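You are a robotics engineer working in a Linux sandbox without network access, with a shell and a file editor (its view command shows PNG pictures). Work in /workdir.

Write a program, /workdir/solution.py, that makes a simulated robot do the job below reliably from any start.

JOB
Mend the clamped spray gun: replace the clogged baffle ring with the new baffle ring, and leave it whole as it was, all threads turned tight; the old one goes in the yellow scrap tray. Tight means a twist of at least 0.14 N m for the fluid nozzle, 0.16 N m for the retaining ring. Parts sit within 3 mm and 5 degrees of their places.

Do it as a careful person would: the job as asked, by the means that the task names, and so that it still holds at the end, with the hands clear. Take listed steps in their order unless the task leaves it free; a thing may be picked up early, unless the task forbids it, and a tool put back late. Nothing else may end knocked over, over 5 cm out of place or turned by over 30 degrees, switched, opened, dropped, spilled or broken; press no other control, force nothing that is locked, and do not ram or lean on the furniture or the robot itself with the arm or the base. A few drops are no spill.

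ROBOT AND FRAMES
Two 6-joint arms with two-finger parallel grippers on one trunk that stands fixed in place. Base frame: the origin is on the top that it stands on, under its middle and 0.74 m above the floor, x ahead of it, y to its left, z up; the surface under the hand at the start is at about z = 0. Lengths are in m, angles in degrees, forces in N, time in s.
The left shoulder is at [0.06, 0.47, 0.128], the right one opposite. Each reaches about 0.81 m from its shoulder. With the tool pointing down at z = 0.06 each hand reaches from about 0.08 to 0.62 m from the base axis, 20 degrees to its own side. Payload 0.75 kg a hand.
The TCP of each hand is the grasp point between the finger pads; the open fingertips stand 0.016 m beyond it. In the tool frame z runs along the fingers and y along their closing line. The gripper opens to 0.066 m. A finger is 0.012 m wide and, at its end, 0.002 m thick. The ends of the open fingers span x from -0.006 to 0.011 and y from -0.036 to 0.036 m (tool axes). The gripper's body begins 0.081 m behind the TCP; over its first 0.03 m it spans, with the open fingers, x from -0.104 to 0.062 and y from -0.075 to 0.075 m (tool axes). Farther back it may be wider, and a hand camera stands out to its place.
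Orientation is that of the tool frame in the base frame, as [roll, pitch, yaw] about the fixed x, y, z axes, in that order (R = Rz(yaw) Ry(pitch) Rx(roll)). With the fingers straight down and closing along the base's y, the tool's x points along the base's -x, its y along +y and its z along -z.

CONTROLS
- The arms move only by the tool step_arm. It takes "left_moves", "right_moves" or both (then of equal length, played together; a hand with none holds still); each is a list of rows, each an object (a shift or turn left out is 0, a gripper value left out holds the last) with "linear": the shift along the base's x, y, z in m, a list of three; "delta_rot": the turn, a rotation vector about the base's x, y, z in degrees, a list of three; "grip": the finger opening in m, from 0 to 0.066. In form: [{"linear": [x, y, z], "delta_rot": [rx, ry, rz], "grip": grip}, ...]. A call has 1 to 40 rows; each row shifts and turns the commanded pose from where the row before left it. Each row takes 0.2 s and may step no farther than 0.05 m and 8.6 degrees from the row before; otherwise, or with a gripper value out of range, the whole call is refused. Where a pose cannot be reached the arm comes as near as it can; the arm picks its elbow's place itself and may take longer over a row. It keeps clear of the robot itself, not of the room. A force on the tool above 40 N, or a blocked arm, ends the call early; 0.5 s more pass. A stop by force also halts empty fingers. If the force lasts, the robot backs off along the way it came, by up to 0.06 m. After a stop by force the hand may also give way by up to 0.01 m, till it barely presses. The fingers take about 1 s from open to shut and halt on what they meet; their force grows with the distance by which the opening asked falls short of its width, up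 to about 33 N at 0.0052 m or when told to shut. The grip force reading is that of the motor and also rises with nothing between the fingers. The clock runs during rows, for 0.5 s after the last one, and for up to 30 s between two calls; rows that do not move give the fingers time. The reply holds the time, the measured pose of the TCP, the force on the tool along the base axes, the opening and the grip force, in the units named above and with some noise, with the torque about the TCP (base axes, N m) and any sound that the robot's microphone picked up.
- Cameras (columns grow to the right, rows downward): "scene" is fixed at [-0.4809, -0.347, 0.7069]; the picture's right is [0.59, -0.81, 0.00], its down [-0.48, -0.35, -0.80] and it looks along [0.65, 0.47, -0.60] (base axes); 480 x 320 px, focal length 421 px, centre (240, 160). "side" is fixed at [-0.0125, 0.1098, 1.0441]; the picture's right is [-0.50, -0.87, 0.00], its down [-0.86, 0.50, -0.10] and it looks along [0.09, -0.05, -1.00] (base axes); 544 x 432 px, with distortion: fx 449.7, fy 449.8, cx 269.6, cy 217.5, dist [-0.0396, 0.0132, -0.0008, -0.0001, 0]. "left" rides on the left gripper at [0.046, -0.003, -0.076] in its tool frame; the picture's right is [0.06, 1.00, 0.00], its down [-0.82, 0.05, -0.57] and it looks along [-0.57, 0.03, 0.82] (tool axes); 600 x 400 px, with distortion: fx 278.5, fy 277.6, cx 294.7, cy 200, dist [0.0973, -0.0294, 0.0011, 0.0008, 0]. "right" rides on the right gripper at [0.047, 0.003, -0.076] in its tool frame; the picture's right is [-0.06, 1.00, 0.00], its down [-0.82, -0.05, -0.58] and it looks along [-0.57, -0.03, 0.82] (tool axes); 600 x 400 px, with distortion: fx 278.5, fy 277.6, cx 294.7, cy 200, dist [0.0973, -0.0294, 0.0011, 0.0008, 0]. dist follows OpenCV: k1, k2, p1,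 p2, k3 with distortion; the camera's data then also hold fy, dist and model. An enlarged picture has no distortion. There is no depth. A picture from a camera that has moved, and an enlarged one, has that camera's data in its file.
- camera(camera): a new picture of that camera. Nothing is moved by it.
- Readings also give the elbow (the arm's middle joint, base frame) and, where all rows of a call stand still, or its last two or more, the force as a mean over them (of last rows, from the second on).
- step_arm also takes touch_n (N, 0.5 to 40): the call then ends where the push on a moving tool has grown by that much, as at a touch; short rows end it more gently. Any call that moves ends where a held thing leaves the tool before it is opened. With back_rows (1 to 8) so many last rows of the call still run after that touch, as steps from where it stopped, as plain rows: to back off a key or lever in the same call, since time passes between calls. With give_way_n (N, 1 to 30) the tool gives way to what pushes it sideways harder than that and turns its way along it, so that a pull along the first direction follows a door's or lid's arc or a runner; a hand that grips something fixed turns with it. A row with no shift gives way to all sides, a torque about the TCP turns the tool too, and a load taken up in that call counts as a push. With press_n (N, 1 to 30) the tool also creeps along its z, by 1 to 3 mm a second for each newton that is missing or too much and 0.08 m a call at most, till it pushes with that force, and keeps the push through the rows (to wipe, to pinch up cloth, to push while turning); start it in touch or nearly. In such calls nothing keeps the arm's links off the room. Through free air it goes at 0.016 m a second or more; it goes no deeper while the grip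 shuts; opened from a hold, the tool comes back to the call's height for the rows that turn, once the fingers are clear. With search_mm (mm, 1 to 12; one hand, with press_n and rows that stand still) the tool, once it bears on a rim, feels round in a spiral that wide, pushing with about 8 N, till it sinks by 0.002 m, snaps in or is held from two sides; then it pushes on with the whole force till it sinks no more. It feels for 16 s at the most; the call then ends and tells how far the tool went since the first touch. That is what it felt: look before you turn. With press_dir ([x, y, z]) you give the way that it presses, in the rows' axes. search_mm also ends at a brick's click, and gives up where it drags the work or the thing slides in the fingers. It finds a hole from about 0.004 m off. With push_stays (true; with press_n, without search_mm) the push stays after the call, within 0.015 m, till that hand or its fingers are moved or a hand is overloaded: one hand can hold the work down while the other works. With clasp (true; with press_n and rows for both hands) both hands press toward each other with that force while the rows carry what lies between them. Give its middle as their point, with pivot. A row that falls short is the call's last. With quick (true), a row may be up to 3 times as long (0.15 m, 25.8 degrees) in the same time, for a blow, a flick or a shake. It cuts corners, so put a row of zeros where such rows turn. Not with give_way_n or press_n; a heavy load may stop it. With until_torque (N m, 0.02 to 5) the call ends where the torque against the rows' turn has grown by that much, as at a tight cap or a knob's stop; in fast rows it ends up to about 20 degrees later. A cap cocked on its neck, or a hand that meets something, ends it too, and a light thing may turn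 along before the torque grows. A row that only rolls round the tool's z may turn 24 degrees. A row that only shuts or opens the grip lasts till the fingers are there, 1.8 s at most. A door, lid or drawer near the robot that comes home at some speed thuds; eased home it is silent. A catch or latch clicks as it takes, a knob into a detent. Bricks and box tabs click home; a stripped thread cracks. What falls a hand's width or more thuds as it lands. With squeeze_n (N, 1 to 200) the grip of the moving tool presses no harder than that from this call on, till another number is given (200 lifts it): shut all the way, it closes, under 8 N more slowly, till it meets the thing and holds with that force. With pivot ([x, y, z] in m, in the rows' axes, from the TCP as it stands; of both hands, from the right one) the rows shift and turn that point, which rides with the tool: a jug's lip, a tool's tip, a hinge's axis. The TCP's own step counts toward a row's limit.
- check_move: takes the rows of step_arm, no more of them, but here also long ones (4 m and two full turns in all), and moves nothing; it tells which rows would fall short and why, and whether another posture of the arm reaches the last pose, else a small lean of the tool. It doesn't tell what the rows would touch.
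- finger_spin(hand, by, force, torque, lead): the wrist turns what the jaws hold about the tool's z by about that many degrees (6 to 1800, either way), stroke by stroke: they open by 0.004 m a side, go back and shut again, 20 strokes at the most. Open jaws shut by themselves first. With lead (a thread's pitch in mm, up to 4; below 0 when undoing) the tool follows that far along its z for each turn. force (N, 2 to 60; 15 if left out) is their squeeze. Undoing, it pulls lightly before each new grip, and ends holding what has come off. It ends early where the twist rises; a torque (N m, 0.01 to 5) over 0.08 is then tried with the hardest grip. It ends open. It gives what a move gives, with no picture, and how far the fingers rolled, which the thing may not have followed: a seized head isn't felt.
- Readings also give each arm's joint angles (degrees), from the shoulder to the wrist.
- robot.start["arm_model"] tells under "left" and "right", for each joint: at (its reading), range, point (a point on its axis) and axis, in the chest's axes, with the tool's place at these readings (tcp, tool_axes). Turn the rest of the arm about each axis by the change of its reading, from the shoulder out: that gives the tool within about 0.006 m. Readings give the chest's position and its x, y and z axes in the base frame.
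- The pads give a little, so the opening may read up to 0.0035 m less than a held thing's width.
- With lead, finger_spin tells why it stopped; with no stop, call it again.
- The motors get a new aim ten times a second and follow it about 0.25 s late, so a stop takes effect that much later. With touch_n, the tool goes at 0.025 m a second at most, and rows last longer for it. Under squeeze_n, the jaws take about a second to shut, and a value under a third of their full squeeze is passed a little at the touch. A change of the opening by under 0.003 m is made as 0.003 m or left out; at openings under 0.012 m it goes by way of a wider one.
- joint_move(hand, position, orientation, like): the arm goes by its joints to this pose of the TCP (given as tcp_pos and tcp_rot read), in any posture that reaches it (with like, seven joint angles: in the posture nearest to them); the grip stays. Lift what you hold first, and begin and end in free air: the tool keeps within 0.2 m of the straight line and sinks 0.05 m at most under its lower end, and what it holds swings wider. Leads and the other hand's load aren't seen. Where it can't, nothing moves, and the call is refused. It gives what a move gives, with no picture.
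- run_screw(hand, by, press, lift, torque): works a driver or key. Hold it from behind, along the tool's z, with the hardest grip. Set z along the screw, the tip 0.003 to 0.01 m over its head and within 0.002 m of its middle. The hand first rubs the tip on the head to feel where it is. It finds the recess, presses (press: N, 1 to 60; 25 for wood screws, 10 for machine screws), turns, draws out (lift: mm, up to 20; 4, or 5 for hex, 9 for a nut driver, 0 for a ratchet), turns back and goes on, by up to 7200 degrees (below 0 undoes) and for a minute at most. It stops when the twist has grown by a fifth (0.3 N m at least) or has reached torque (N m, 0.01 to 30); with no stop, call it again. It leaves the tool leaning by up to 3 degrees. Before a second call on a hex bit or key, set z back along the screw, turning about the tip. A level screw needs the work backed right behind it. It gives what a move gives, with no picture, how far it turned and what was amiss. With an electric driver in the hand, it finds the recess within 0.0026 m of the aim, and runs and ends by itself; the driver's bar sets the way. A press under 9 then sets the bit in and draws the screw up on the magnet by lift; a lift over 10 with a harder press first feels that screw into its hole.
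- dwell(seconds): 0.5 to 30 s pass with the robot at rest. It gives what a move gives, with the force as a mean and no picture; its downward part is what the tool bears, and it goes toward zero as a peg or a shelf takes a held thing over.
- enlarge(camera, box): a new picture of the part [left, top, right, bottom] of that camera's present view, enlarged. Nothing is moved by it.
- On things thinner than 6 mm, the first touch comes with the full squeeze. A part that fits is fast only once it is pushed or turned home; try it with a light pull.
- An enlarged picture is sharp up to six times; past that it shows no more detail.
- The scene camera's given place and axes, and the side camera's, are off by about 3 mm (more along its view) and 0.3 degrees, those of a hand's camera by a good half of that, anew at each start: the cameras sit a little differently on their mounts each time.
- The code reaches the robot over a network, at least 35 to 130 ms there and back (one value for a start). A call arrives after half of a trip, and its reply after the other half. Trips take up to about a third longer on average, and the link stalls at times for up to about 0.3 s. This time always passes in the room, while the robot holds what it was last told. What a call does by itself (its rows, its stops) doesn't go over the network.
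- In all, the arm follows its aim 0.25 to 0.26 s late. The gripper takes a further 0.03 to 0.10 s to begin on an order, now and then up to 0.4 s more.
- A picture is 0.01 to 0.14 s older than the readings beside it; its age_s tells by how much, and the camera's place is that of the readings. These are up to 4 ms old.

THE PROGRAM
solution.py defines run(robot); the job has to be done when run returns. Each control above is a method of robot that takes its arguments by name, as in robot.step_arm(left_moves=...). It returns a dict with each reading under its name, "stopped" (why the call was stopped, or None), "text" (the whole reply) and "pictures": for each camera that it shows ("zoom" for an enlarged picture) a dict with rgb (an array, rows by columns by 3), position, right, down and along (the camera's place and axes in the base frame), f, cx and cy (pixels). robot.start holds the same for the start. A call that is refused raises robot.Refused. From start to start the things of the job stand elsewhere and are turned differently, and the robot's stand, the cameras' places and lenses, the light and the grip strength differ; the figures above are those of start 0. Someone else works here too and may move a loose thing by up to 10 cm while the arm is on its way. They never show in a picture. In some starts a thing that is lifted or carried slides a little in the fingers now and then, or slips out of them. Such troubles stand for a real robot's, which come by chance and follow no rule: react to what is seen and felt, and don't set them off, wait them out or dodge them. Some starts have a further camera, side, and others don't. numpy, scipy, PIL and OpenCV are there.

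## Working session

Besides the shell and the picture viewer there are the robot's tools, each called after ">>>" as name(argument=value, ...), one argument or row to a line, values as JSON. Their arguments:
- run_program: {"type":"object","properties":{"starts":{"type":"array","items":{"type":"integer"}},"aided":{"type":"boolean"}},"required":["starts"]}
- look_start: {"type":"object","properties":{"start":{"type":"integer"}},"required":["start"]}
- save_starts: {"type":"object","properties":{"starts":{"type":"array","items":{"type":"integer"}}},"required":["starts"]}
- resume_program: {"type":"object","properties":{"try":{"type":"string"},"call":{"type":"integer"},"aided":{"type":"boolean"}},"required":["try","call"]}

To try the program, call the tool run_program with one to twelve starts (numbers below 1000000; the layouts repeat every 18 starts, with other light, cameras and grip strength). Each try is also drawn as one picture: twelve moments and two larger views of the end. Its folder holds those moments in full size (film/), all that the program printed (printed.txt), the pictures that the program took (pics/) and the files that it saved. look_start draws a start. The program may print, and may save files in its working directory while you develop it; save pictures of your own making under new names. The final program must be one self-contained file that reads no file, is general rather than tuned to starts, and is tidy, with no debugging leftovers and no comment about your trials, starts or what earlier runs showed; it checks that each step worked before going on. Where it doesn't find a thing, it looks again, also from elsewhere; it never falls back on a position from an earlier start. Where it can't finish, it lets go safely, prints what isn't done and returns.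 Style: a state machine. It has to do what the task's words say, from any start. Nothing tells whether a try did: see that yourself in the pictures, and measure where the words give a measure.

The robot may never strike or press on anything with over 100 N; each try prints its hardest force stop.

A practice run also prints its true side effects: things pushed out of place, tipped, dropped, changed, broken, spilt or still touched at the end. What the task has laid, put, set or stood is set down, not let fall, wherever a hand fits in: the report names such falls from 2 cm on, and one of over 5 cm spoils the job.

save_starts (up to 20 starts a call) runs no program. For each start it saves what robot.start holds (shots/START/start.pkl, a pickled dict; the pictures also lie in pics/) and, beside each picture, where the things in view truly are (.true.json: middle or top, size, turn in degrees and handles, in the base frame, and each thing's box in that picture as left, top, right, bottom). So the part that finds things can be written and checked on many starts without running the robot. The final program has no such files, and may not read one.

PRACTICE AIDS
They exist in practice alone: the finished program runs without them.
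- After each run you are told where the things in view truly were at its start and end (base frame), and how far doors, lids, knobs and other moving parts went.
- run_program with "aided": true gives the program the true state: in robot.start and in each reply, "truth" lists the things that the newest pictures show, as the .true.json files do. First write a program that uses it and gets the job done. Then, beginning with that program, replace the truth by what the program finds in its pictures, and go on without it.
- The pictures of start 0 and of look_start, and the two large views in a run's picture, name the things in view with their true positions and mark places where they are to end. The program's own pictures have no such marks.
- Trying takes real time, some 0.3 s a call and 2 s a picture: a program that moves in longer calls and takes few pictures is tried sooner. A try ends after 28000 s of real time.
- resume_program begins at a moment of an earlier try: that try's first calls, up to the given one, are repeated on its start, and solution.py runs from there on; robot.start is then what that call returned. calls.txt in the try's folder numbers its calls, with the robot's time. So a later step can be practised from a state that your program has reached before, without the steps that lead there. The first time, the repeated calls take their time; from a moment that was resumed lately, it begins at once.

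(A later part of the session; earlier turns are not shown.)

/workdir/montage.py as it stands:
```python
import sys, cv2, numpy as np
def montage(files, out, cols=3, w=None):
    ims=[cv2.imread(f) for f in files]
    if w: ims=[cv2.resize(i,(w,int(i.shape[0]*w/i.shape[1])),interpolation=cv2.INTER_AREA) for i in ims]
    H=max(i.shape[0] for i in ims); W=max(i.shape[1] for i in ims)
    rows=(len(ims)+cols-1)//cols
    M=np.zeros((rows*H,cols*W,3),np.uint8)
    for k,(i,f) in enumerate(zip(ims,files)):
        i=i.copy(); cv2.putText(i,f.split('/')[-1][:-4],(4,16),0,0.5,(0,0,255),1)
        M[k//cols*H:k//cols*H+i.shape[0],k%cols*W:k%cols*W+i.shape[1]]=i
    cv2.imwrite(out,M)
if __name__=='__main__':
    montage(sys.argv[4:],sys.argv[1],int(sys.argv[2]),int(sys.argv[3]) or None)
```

```bash
cd /workdir; D=$(ls -d runs/* | tail -1); cat $D/notes.txt; python3 montage.py view/a.png 5 380 $D/pics/*zoom.png
```

```text
sync t 107.1 call 3 p [129.86 -10.59 184.41] tilt [ 0.25 -0.58] yaw 0.2 F [1.4, -8.9, 2.2] Tz 0.0 open 0.0661 0.0 None []
held t 138.2 aim6 -159.46 q6 -159.37 lag -0.09 Tz 0.0 Fz 0.1 p [129.4   -9.77 142.35] open 0.0414 [(-90.0, [0.129, -0.01, 0.136], 0)] []
rolled t 141.9 aim6 160.54 q6 159.79 lag 0.75 Tz -0.05 Fz 2.9 p [129.34  -9.77 143.74] open 0.0414 [(-131.0, [0.129, -0.01, 0.138], 0)] []
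back t 150.3 aim6 -159.45 q6 -159.41 lag -0.03 Tz 0.02 Fz 1.8 p [129.04  -9.25 145.18] open 0.0554 [(-131.0, [0.129, -0.01, 0.138], 0)] []
held t 152.5 aim6 -159.44 q6 -159.42 lag -0.02 Tz -0.01 Fz -0.7 p [128.94  -8.68 144.86] open 0.0407 [(-131.0, [0.129, -0.01, 0.138], 0)] []
rolled t 156.4 aim6 160.56 q6 159.51 lag 1.05 Tz -0.02 Fz 1.6 p [129.43  -8.8  146.2 ] open 0.0403 [(-173.0, [0.129, -0.01, 0.139], 0)] []
back t 163.5 aim6 -159.36 q6 -159.24 lag -0.12 Tz 0.01 Fz -0.1 p [129.48  -9.58 146.35] open 0.0554 [(-173.0, [0.129, -0.01, 0.139], 0)] []
held t 165.7 aim6 -159.27 q6 -159.20 lag -0.07 Tz 0.0 Fz -0.4 p [129.26  -9.26 146.35] open 0.0409 [(-173.0, [0.129, -0.01, 0.139], 0)] []
rolled t 169.5 aim6 160.73 q6 159.80 lag 0.94 Tz -0.06 Fz 0.2 p [129.25  -9.31 147.27] open 0.0409 [(147.0, [0.129, -0.01, 0.14], 0)] []
back t 179.6 aim6 -159.12 q6 -159.39 lag 0.26 Tz -0.01 Fz -2.5 p [128.9   -9.08 147.05] open 0.0547 [(147.0, [0.129, -0.01, 0.14], 0)] []
held t 181.8 aim6 -159.33 q6 -159.31 lag -0.02 Tz -0.01 Fz -0.6 p [129.27  -9.06 147.2 ] open 0.0414 [(147.0, [0.129, -0.01, 0.14], 0)] []
rolled t 185.8 aim6 160.67 q6 160.39 lag 0.27 Tz -0.04 Fz 0.3 p [129.41  -8.96 147.78] open 0.0414 [(107.0, [0.129, -0.01, 0.141], 0)] []
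pull t 187.5 aim6 160.64 q6 160.59 lag 0.05 Tz 0.03 Fz -3.5 p [128.69  -8.58 156.92] open 0.0414 [(107.0, [0.128, -0.009, 0.15], 0)] []
lifted t 190.3 aim6 160.73 q6 160.61 lag 0.12 Tz -0.01 Fz -3.9 p [129.34  -7.81 204.85] open 0.0414 [(107.0, [0.129, -0.009, 0.198], 0)] []
lifted t 190.3 aim6 160.73 q6 160.61 lag 0.12 Tz -0.01 Fz -3.9 p [129.34  -7.81 204.85] open 0.0414 [(107.0, [0.129, -0.009, 0.198], 0)] []
LIFTED t 190.3 call 55 p [129.34  -7.81 204.85] tilt [-0.09  0.19] yaw 79.9 F [-1.7, 8.8, -3.9] Tz -0.01 open 0.0414 32.3 None []
over t 199.3 aim6 91.66 q6 91.69 lag -0.03 Tz 0.03 Fz -0.8 p [ 44.51 165.03  50.03] open 0.0414 [(27.0, [0.045, 0.165, 0.043], 0)] []
near t 200.9 aim6 91.83 q6 91.71 lag 0.12 Tz 0.01 Fz 3.0 p [ 44.8  165.    36.02] open 0.0414 [(27.0, [0.045, 0.165, 0.029], 1)] []
down t 202.7 aim6 91.83 q6 91.71 lag 0.12 Tz 0.07 Fz 16.6 p [ 44.62 165.26  30.4 ] open 0.0414 [(27.0, [0.045, 0.165, 0.024], 0)] []
left t 206.0 aim6 91.54 q6 91.88 lag -0.34 Tz 0.03 Fz -3.0 p [ 45.03 163.28  71.7 ] open 0.0605 [(27.0, [0.045, 0.164, 0.024], 0)] []
held t 235.8 aim6 -9.56 q6 -9.48 lag -0.08 Tz -0.02 Fz 0.5 p [129.64  -9.48 162.96] open 0.0268 [(-90.0, [0.129, -0.01, 0.156], 1)] []
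lifted t 238.5 aim6 -9.13 q6 -9.12 lag -0.01 Tz 0.02 Fz -3.5 p [129.18  -9.48 200.08] open 0.0268 [(-90.0, [0.129, -0.01, 0.193], 0)] []
near t 244.4 aim6 -5.46 q6 -5.45 lag -0.01 Tz 0.02 Fz 2.5 p [ 80.14 214.8   38.49] open 0.0268 [(-90.0, [0.08, 0.215, 0.032], 0)] []
down t 246.2 aim6 -5.46 q6 -5.48 lag 0.01 Tz 0.02 Fz 21.8 p [ 80.18 213.12  33.55] open 0.0268 [(-90.0, [0.081, 0.213, 0.028], 0)] []
left t 249.9 aim6 -5.40 q6 -5.18 lag -0.22 Tz -0.01 Fz -3.2 p [ 80.45 212.68  76.22] open 0.0499 [(-90.0, [0.08, 0.213, 0.028], 0)] []
       new baffle ring [0.123, 0.255, 0.017] -20.0 0 [0.012, 0.022]
       air cap [0.08, 0.213, 0.028] -90.0 0 [0.012, 0.043]
       fluid nozzle [0.129, -0.01, 0.142] -90.0 0 [0.125, 0.16]
       retaining ring [0.045, 0.164, 0.024] 27.0 0 [0.012, 0.036]
       clogged baffle ring [0.129, -0.01, 0.135] -90.0 0 [0.13, 0.14]
END t 282.9 call 120 p [128.64  -9.8  177.89] tilt [-0.08  0.08] yaw 49.8 F [1.3, -7.2, 2.4] Tz -0.01 open 0.0659 0.0 None []
```

```bash
cd /workdir; ls; wc -l src/*.py xp.py devkit.py solution.py; ls runs | tail -5
```

```text
__pycache__
an1.py
ba.py
chk1.py
dev.py
devkit.py
fit1.py
geo.py
montage.py
pics
plot.py
runs
shots
solution.py
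src
start0
state16.pkl
topd.py
view
xp.py
   67 src/a_head.py
  245 src/b_arm.py
   50 src/c_view.py
  142 src/d_calib.py
   50 xp.py
   32 devkit.py
   42 solution.py
  628 total
008_start9
009_start16
010_start16
011_start16
012_start16
```

View /workdir/view/a.png

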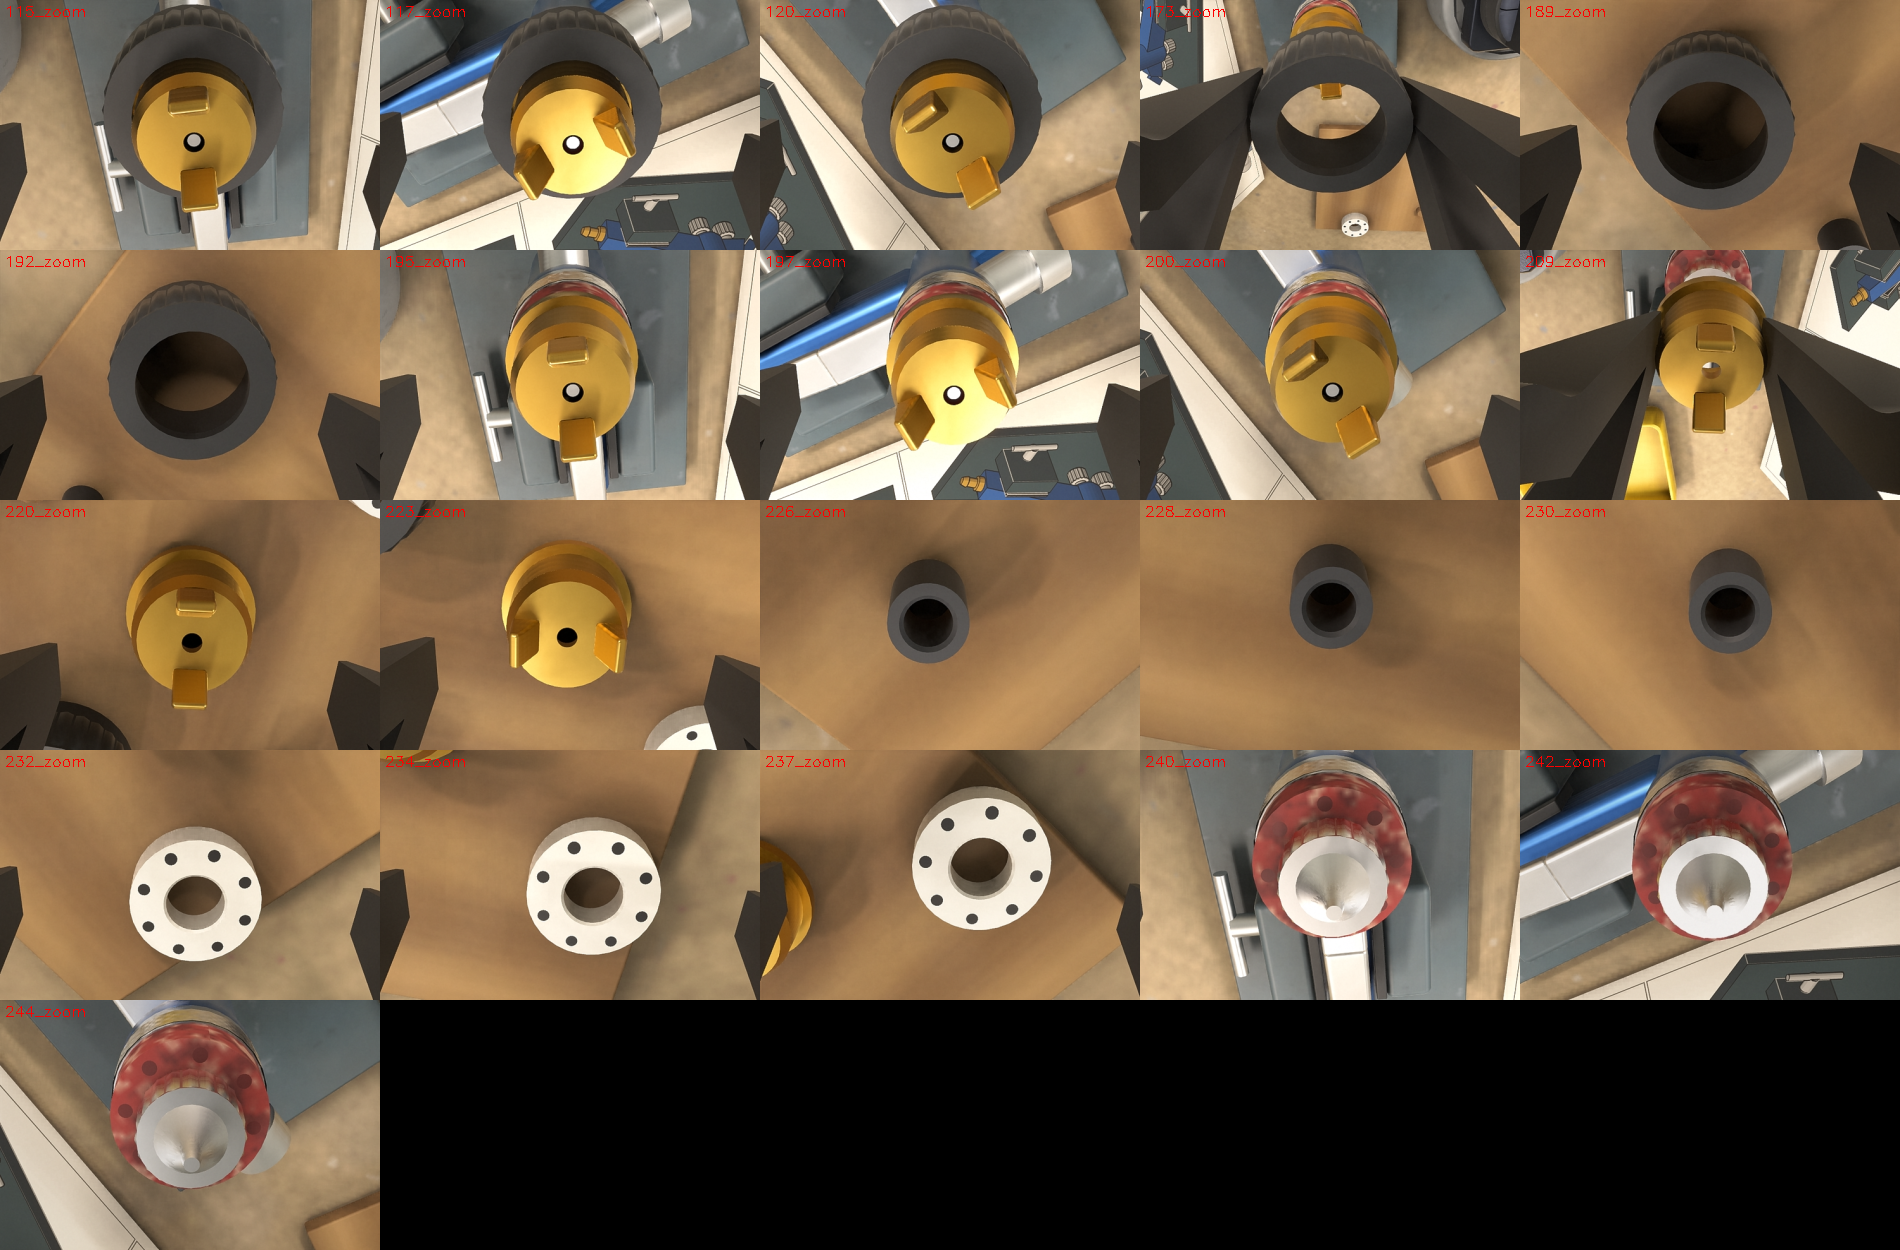

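```bash
cd /workdir; cat src/a_head.py src/b_arm.py src/c_view.py
```

```text
"""Mend the clamped spray gun: change its baffle ring and put the nose together again."""
import cv2
import numpy as np
import scipy.sparse as sparse
from scipy.spatial.transform import Rotation

UP = np.array([0.0, 0.0, 1.0])
MM = 0.001


class Trouble(Exception):
    """A step did not work and cannot be put right."""


# ---------------------------------------------------------------- geometry

def turn(vector):
    return Rotation.from_rotvec(vector).as_matrix()


def turn_of(matrix):
    return Rotation.from_matrix(matrix).as_rotvec()


def unit(v):
    return v / np.linalg.norm(v, axis=-1, keepdims=True)


def nearest_rotation(matrix):
    u, _, v = np.linalg.svd(matrix)
    return u @ v


def cross_matrix(v):
    return np.cross(np.eye(3), v[..., None, :])


def wrap(angle, period=360.0):
    return (angle + period / 2) % period - period / 2


def heading(degrees):
    return np.array([np.cos(np.radians(degrees)), np.sin(np.radians(degrees)), 0.0])


def angle_between(a, b):
    return float(np.degrees(np.arctan2(np.linalg.norm(np.cross(a, b)), np.dot(a, b))))


def swing(a, b):
    """The shortest rotation that takes direction a to direction b."""
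    axis = np.cross(a, b)
    size = np.linalg.norm(axis)
    return np.eye(3) if size < 1e-9 else turn(axis / size * np.radians(angle_between(a, b)))


def pointing_down(yaw):
    """Tool axes with the fingers straight down and the hand camera looking toward that heading."""
    return turn(UP * np.radians(yaw)) @ np.diag([-1.0, 1.0, -1.0])


def yaw_of(axes):
    return float(np.degrees(np.arctan2(-axes[0, 1], axes[1, 1])))


def at(xy, z):
    return np.array([xy[0], xy[1], z], float)


# ---------------------------------------------------------------- the arms

class Arm:
    """One arm: its kinematics, what calibration adds to them, and motion that allows for joint friction.

    `q` are the joint readings, `pose()` is where the tool truly is and `aim` is what the motors were
    last told. `slack` tells where each aim lies within the band in which friction holds its joint still.
    """

    JOINTS = [0, 1, 3, 4, 5, 6]
    ROW_SHIFT, ROW_TURN = 0.03, 7.0

    def __init__(self, robot, name):
        self.robot, self.name = robot, name
        model = robot.start['arm_model'][name]
        chest = np.array(robot.start['chest position'])
        self.q_home = np.radians(model['at'])[self.JOINTS]
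        self.limits = np.radians(model['range'])[self.JOINTS]
        self.points = np.array(model['point'])[self.JOINTS] + chest
        self.axes = unit(np.array(model['axis'])[self.JOINTS])
        self.home = np.array(model['tcp']) + chest, nearest_rotation(np.array(model['tool_axes']).T)
        picture = robot.start['pictures'][name]
        self.mount = (self.home[1].T @ (picture['position'] - self.home[0]), self.home[1].T @ camera_axes(picture))
        self.errors = np.zeros(14)      # joint offsets, camera shift and turn, sag of shoulder and elbow
        self.bias = np.zeros(6)
        self.q = self.q_home.copy()
        self.read(robot.start)
        self.lose_aim()

    # -- kinematics

    def chain(self, q):
        """Tool position and axes, and each joint's point and axis, at these angles."""
        rot, shift, points, axes = np.eye(3), np.zeros(3), [], []
        for point, axis, joint in zip(self.points, self.axes, turn(self.axes * (q - self.q_home)[:, None])):
            points.append(rot @ point + shift)
            axes.append(rot @ axis)
            shift = shift + rot @ (point - joint @ point)
            rot = rot @ joint
        return rot @ self.home[0] + shift, rot @ self.home[1], np.array(points), np.array(axes)

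    def inverse(self, position, axes, q):
        q = q.copy()
        for _ in range(40):
            p, r, points, joint_axes = self.chain(q)
            miss = np.r_[position - p, turn_of(axes @ r.T)]
            if np.abs(miss).max() < 1e-6:
                return q
            jac = np.vstack([np.cross(joint_axes, p - points).T, joint_axes.T])
            step = np.linalg.solve(jac.T @ jac + 1e-7 * np.eye(6), jac.T @ miss)
            q += step * min(1.0, 0.4 / np.abs(step).max())
        return None

    def load(self, q):
        """Rough gravity torques on the shoulder and the elbow."""
        p, r, points, axes = self.chain(q)
        masses = np.array([1.0, 0.3, 0.8, 0.4, 0.8])
        places = np.array([(points[1] + points[2]) / 2, points[2], points[3], points[4], p - 0.12 * r[:, 2]])
        return np.array([-9.81 * masses[k:] @ np.cross(places[k:] - points[j], UP) @ axes[j] for j, k in ((1, 0), (2, 2))])

    def true_angles(self, q):
        return q + self.errors[:6] + np.r_[0, self.errors[12:] * self.load(q), 0, 0, 0]

    def pose(self, q=None):
        return self.chain(self.true_angles(self.q if q is None else q))[:2]

    def camera_pose(self, q):
        p, r = self.pose(q)
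        return p + r @ (self.mount[0] + self.errors[6:9]), r @ turn(self.errors[9:12]) @ self.mount[1]

    def angles_for(self, position, axes, near):
        """The readings at which the tool truly has this pose, or None where it is out of reach."""
        true = self.inverse(position, axes, self.true_angles(near))
        if true is None:
            return None
        q = true - (self.true_angles(true) - true)
        margin = np.radians([3, 3, 3, 3, 1.5, 3])
        return q if np.all((q > self.limits[:, 0] + margin) & (q < self.limits[:, 1] - margin)) else None

    def friction(self, q):
        """How far each joint hangs beyond its aim, and half the width of the band in which it sticks."""
        shoulder, elbow = self.load(q)
        return (np.radians([0, 0.14 * shoulder, 0.06 * elbow, 0, 0, 0]) + self.bias,
                np.radians([0.12, 0.5 + 0.05 * abs(shoulder), 0.5, 0.15, 0.3, 0.15]))

    # -- talking to the robot

    def read(self, reply):
        self.reply = reply
        guess = np.radians(reply[self.name + '_joint angles'])[self.JOINTS]
        axes = Rotation.from_euler('xyz', reply[self.name + '_tcp_rot'], degrees=True).as_matrix()
        exact = self.inverse(np.array(reply[self.name + '_tcp_pos']), axes, guess)
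        self.q = guess if exact is None or np.abs(exact - guess).max() > 0.01 else (exact + guess) / 2
        self.opening = reply[self.name + '_opening']

    def lose_aim(self):
        """After a stop the motors' aim is only known to be near the arm."""
        self.aim, self.slack, self.aim_known = self.q - self.friction(self.q)[0], np.zeros(6), False

    def fix_aim(self):
        """In free air: give the motors an aim that is known exactly."""
        if not self.aim_known:
            p, r = self.chain(self.aim)[:2]
            self.read(self.robot.joint_move(hand=self.name, position=p.tolist(), like=self.reply[self.name + '_joint angles'],
                                            orientation=Rotation.from_matrix(r).as_euler('xyz', degrees=True).tolist()))
            self.aim_known = not self.reply['stopped']
            self.track(True)

    def track(self, free):
        hang, band = self.friction(self.q)
        lead = self.aim + hang - self.q
        self.slack = np.clip(lead, -1.4 * band, 1.4 * band)
        if free:
            self.bias = np.clip(self.bias - (lead - self.slack), -0.02, 0.02)

    def send(self, aims, grip=None, free=True, **options):
        """Take the motors' aim through these joint angles, one row each. `free`: nothing touches the hand."""
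        p0, r0 = self.chain(self.aim)[:2]
        rows = []
        for aim in aims:
            p, r = self.chain(aim)[:2]
            rows.append({'linear': (p - p0).tolist(), 'delta_rot': np.degrees(turn_of(r @ r0.T)).tolist()})
            p0, r0 = p, r
        if grip is not None:
            rows[0]['grip'] = float(grip)
        for first in range(0, len(rows), 40):
            self.read(self.robot.step_arm(**{self.name + '_moves': rows[first:first + 40]}, **options))
            if self.reply['stopped']:
                self.lose_aim()
                return False
        self.aim = np.array(aims[-1])
        self.track(free)
        return True

    def call(self, control, **arguments):
        """A control that moves the arm by itself."""
        self.read(getattr(self.robot, control)(hand=self.name, **arguments))
        self.lose_aim()
        return self.reply

    # -- motion

    def line(self, poses, step=ROW_SHIFT):
        """Joint angles along straight lines through these true poses, or None if one is out of reach."""
        (p0, r0), q, path = self.pose(), self.q, []
        for p1, r1 in poses:
            spin = wrap(yaw_of(r1) - yaw_of(r0))
            roll = q[5] - np.radians(spin) * np.sign(self.chain(q)[3][5] @ -UP)
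            if not self.limits[5, 0] + 0.1 < roll < self.limits[5, 1] - 0.1:
                spin -= 360 * np.sign(spin)
            lean = turn_of(r1 @ (turn(UP * np.radians(spin)) @ r0).T)
            count = np.ceil(max(np.linalg.norm(p1 - p0) / step, 1,
                                np.hypot(spin, np.degrees(np.linalg.norm(lean))) / self.ROW_TURN))
            for t in np.arange(1, count + 1) / count:
                q = self.angles_for(p0 + t * (p1 - p0), turn(t * lean) @ turn(UP * np.radians(t * spin)) @ r0, q)
                if q is None:
                    return None
                path.append(q)
            p0, r0 = p1, r1
        return path

    def follow(self, path, grip=None, **options):
        """Lead each joint along the path by its friction, so that the tool itself keeps to the path."""
        aims, before, slack = [], self.q, self.slack
        for q in path:
            hang, band = self.friction(q)
            slack = np.clip(slack + 6 * (q - before), -band, band)
            if not aims:
                aims.append(before - self.friction(before)[0] + slack)
            aims.append(q - hang + slack)
            before = q
        return self.send(aims, grip, **options)

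    def move(self, *poses, step=ROW_SHIFT, grip=None, **options):
        path = self.line(poses, step)
        if path is None:
            raise Trouble('the %s arm cannot reach %s' % (self.name, np.round(poses[-1][0], 3)))
        return self.follow(path, grip, **options)

    def miss(self, position, axes):
        p, r = self.pose()
        return position - p, np.degrees(turn_of(axes @ r.T))

    def settle(self, position, axes, across=0.5 * MM, along=1.0 * MM, degrees=0.7, tries=14):
        """Nudge the joints till the tool is that near to the pose. The allowance widens with each nudge."""
        for attempt in range(tries + 1):
            shift, twist = self.miss(position, axes)
            depth = shift @ axes[:, 2]
            excess = max(np.linalg.norm(shift - depth * axes[:, 2]) / across, abs(depth) / along,
                         np.linalg.norm(twist) / degrees)
            if excess < 1 + max(0, attempt - 5) / 8 or attempt == tries:
                return excess < 2.5
            p, r, points, joint_axes = self.chain(self.true_angles(self.q))
            weights = np.r_[[1 / across] * 2, 1 / along, [1 / np.radians(degrees)] * 3]
            jac = np.vstack([r.T @ np.cross(joint_axes, p - points).T, joint_axes.T]) * weights[:, None]
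            wanted = np.r_[r.T @ shift, np.radians(twist)] * weights
            step = self.fewest_joints(jac, wanted)
            hang, band = self.friction(self.q + step)
            aim = self.q + step - hang + np.where(step == 0, 0.5 * self.slack, np.sign(step) * band)
            aim += np.where(step * self.slack > 0, np.sign(step) * np.maximum(np.abs(self.slack) - band, 0), 0)
            count = int(np.abs(aim - self.aim).max() / np.radians(1.0)) + 1
            if not self.send(np.linspace(self.aim, aim, count + 1)[1:]):
                return False

    @staticmethod
    def fewest_joints(jac, wanted):
        """A correction that leaves alone the joints it can do without, since a joint that slips, jumps."""
        used = list(range(6))
        while len(used) > 1:
            trials = [[j for j in used if j != out] for out in used]
            rests = [np.linalg.norm(wanted - jac[:, t] @ np.linalg.lstsq(jac[:, t], wanted, rcond=None)[0]) for t in trials]
            if min(rests) > 0.55:
                break
            used = trials[int(np.argmin(rests))]
        step = np.zeros(6)
        step[used] = np.linalg.lstsq(jac[:, used], wanted, rcond=None)[0]
        return step

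    def centred(self):
        """The aim at which no joint pulls either way."""
        return self.q - self.friction(self.q)[0]

    def grip(self, opening, **options):
        self.read(self.robot.step_arm(**{self.name + '_moves': [{'grip': float(opening)}]}, **options))
        self.track(False)

    def roll(self, degrees, step, **options):
        """Turn the last joint alone, counter-clockwise as seen from above."""
        change = np.eye(6)[5] * np.radians(degrees) * np.sign(self.chain(self.q)[3][5] @ UP)
        count = int(np.ceil(abs(degrees) / step))
        return self.send(np.linspace(self.aim, self.aim + change, count + 1)[1:], free=False, **options)

    # -- the hand camera

    def look(self, box=None):
        """A picture from the hand camera, or an enlarged part of it, placed where the camera truly is."""
        if box is None:
            picture = self.robot.camera(camera=self.name)['pictures'][self.name]
        else:
            picture = self.robot.enlarge(camera=self.name, box=box)['pictures']['zoom']
        axes = camera_axes(picture) @ self.mount[1].T
        q = self.inverse(picture['position'] - axes @ self.mount[0], axes, self.q)
        return View(picture, self, self.q if q is None else q)


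# ---------------------------------------------------------------- pictures

def camera_axes(picture):
    return nearest_rotation(np.array([picture['right'], picture['down'], picture['along']]).T)


class View:
    """A picture with its camera. Pixel (0, 0) is the middle of the first pixel."""

    def __init__(self, picture, arm=None, q=None):
        self.rgb, self.arm, self.q = np.asarray(picture['rgb']), arm, q
        self.focal = np.array([picture['f'], picture.get('fy', picture['f'])], float)
        self.centre = np.array([picture['cx'], picture['cy']], float) - 0.5
        self.dist = np.array(picture.get('dist', np.zeros(5)), float)
        self.size = np.array(self.rgb.shape[1::-1])
        self.position, self.axes = np.array(picture['position'], float), camera_axes(picture)
        self.place()

    def place(self):
        if self.arm is not None:
            self.position, self.axes = self.arm.camera_pose(self.q)

    def pixels(self, points):
        local = (points - self.position) @ self.axes
        depth = np.maximum(local[..., 2], 1e-4)
        x, y = np.clip(local[..., 0] / depth, -2, 2), np.clip(local[..., 1] / depth, -1.2, 1.2)
        k1, k2, p1, p2, k3 = self.dist
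        r2 = x * x + y * y
        gain = 1 + np.minimum(r2, 2) * (k1 + np.minimum(r2, 2) * k2) + k3 * r2 ** 3
        bent = np.stack([x * gain + 2 * p1 * x * y + p2 * (r2 + 2 * x * x),
                         y * gain + p1 * (r2 + 2 * y * y) + 2 * p2 * x * y], -1)
        return np.where(local[..., 2:] > 1e-4, self.centre + self.focal * bent, -1e4)

    def slopes(self, pixels):
        """Directions in the camera's own axes, as x / z and y / z."""
        bent = ((np.asarray(pixels, float) - self.centre) / self.focal).reshape(-1, 1, 2)
        return cv2.undistortPointsIter(bent, np.eye(3), self.dist, None, None, (3, 30, 1e-9)).reshape(-1, 2)

    def rays(self, pixels):
        slopes = self.slopes(pixels)
        return unit(np.c_[slopes, np.ones(len(slopes))] @ self.axes.T)

    def on_level(self, pixels, z):
        rays = self.rays(pixels)
        return self.position + rays * (z - self.position[2]) / rays[:, 2:]

    def inside(self, pixels, margin=0):
        return np.all((pixels >= margin) & (pixels <= self.size - 1 - margin), axis=-1)
```

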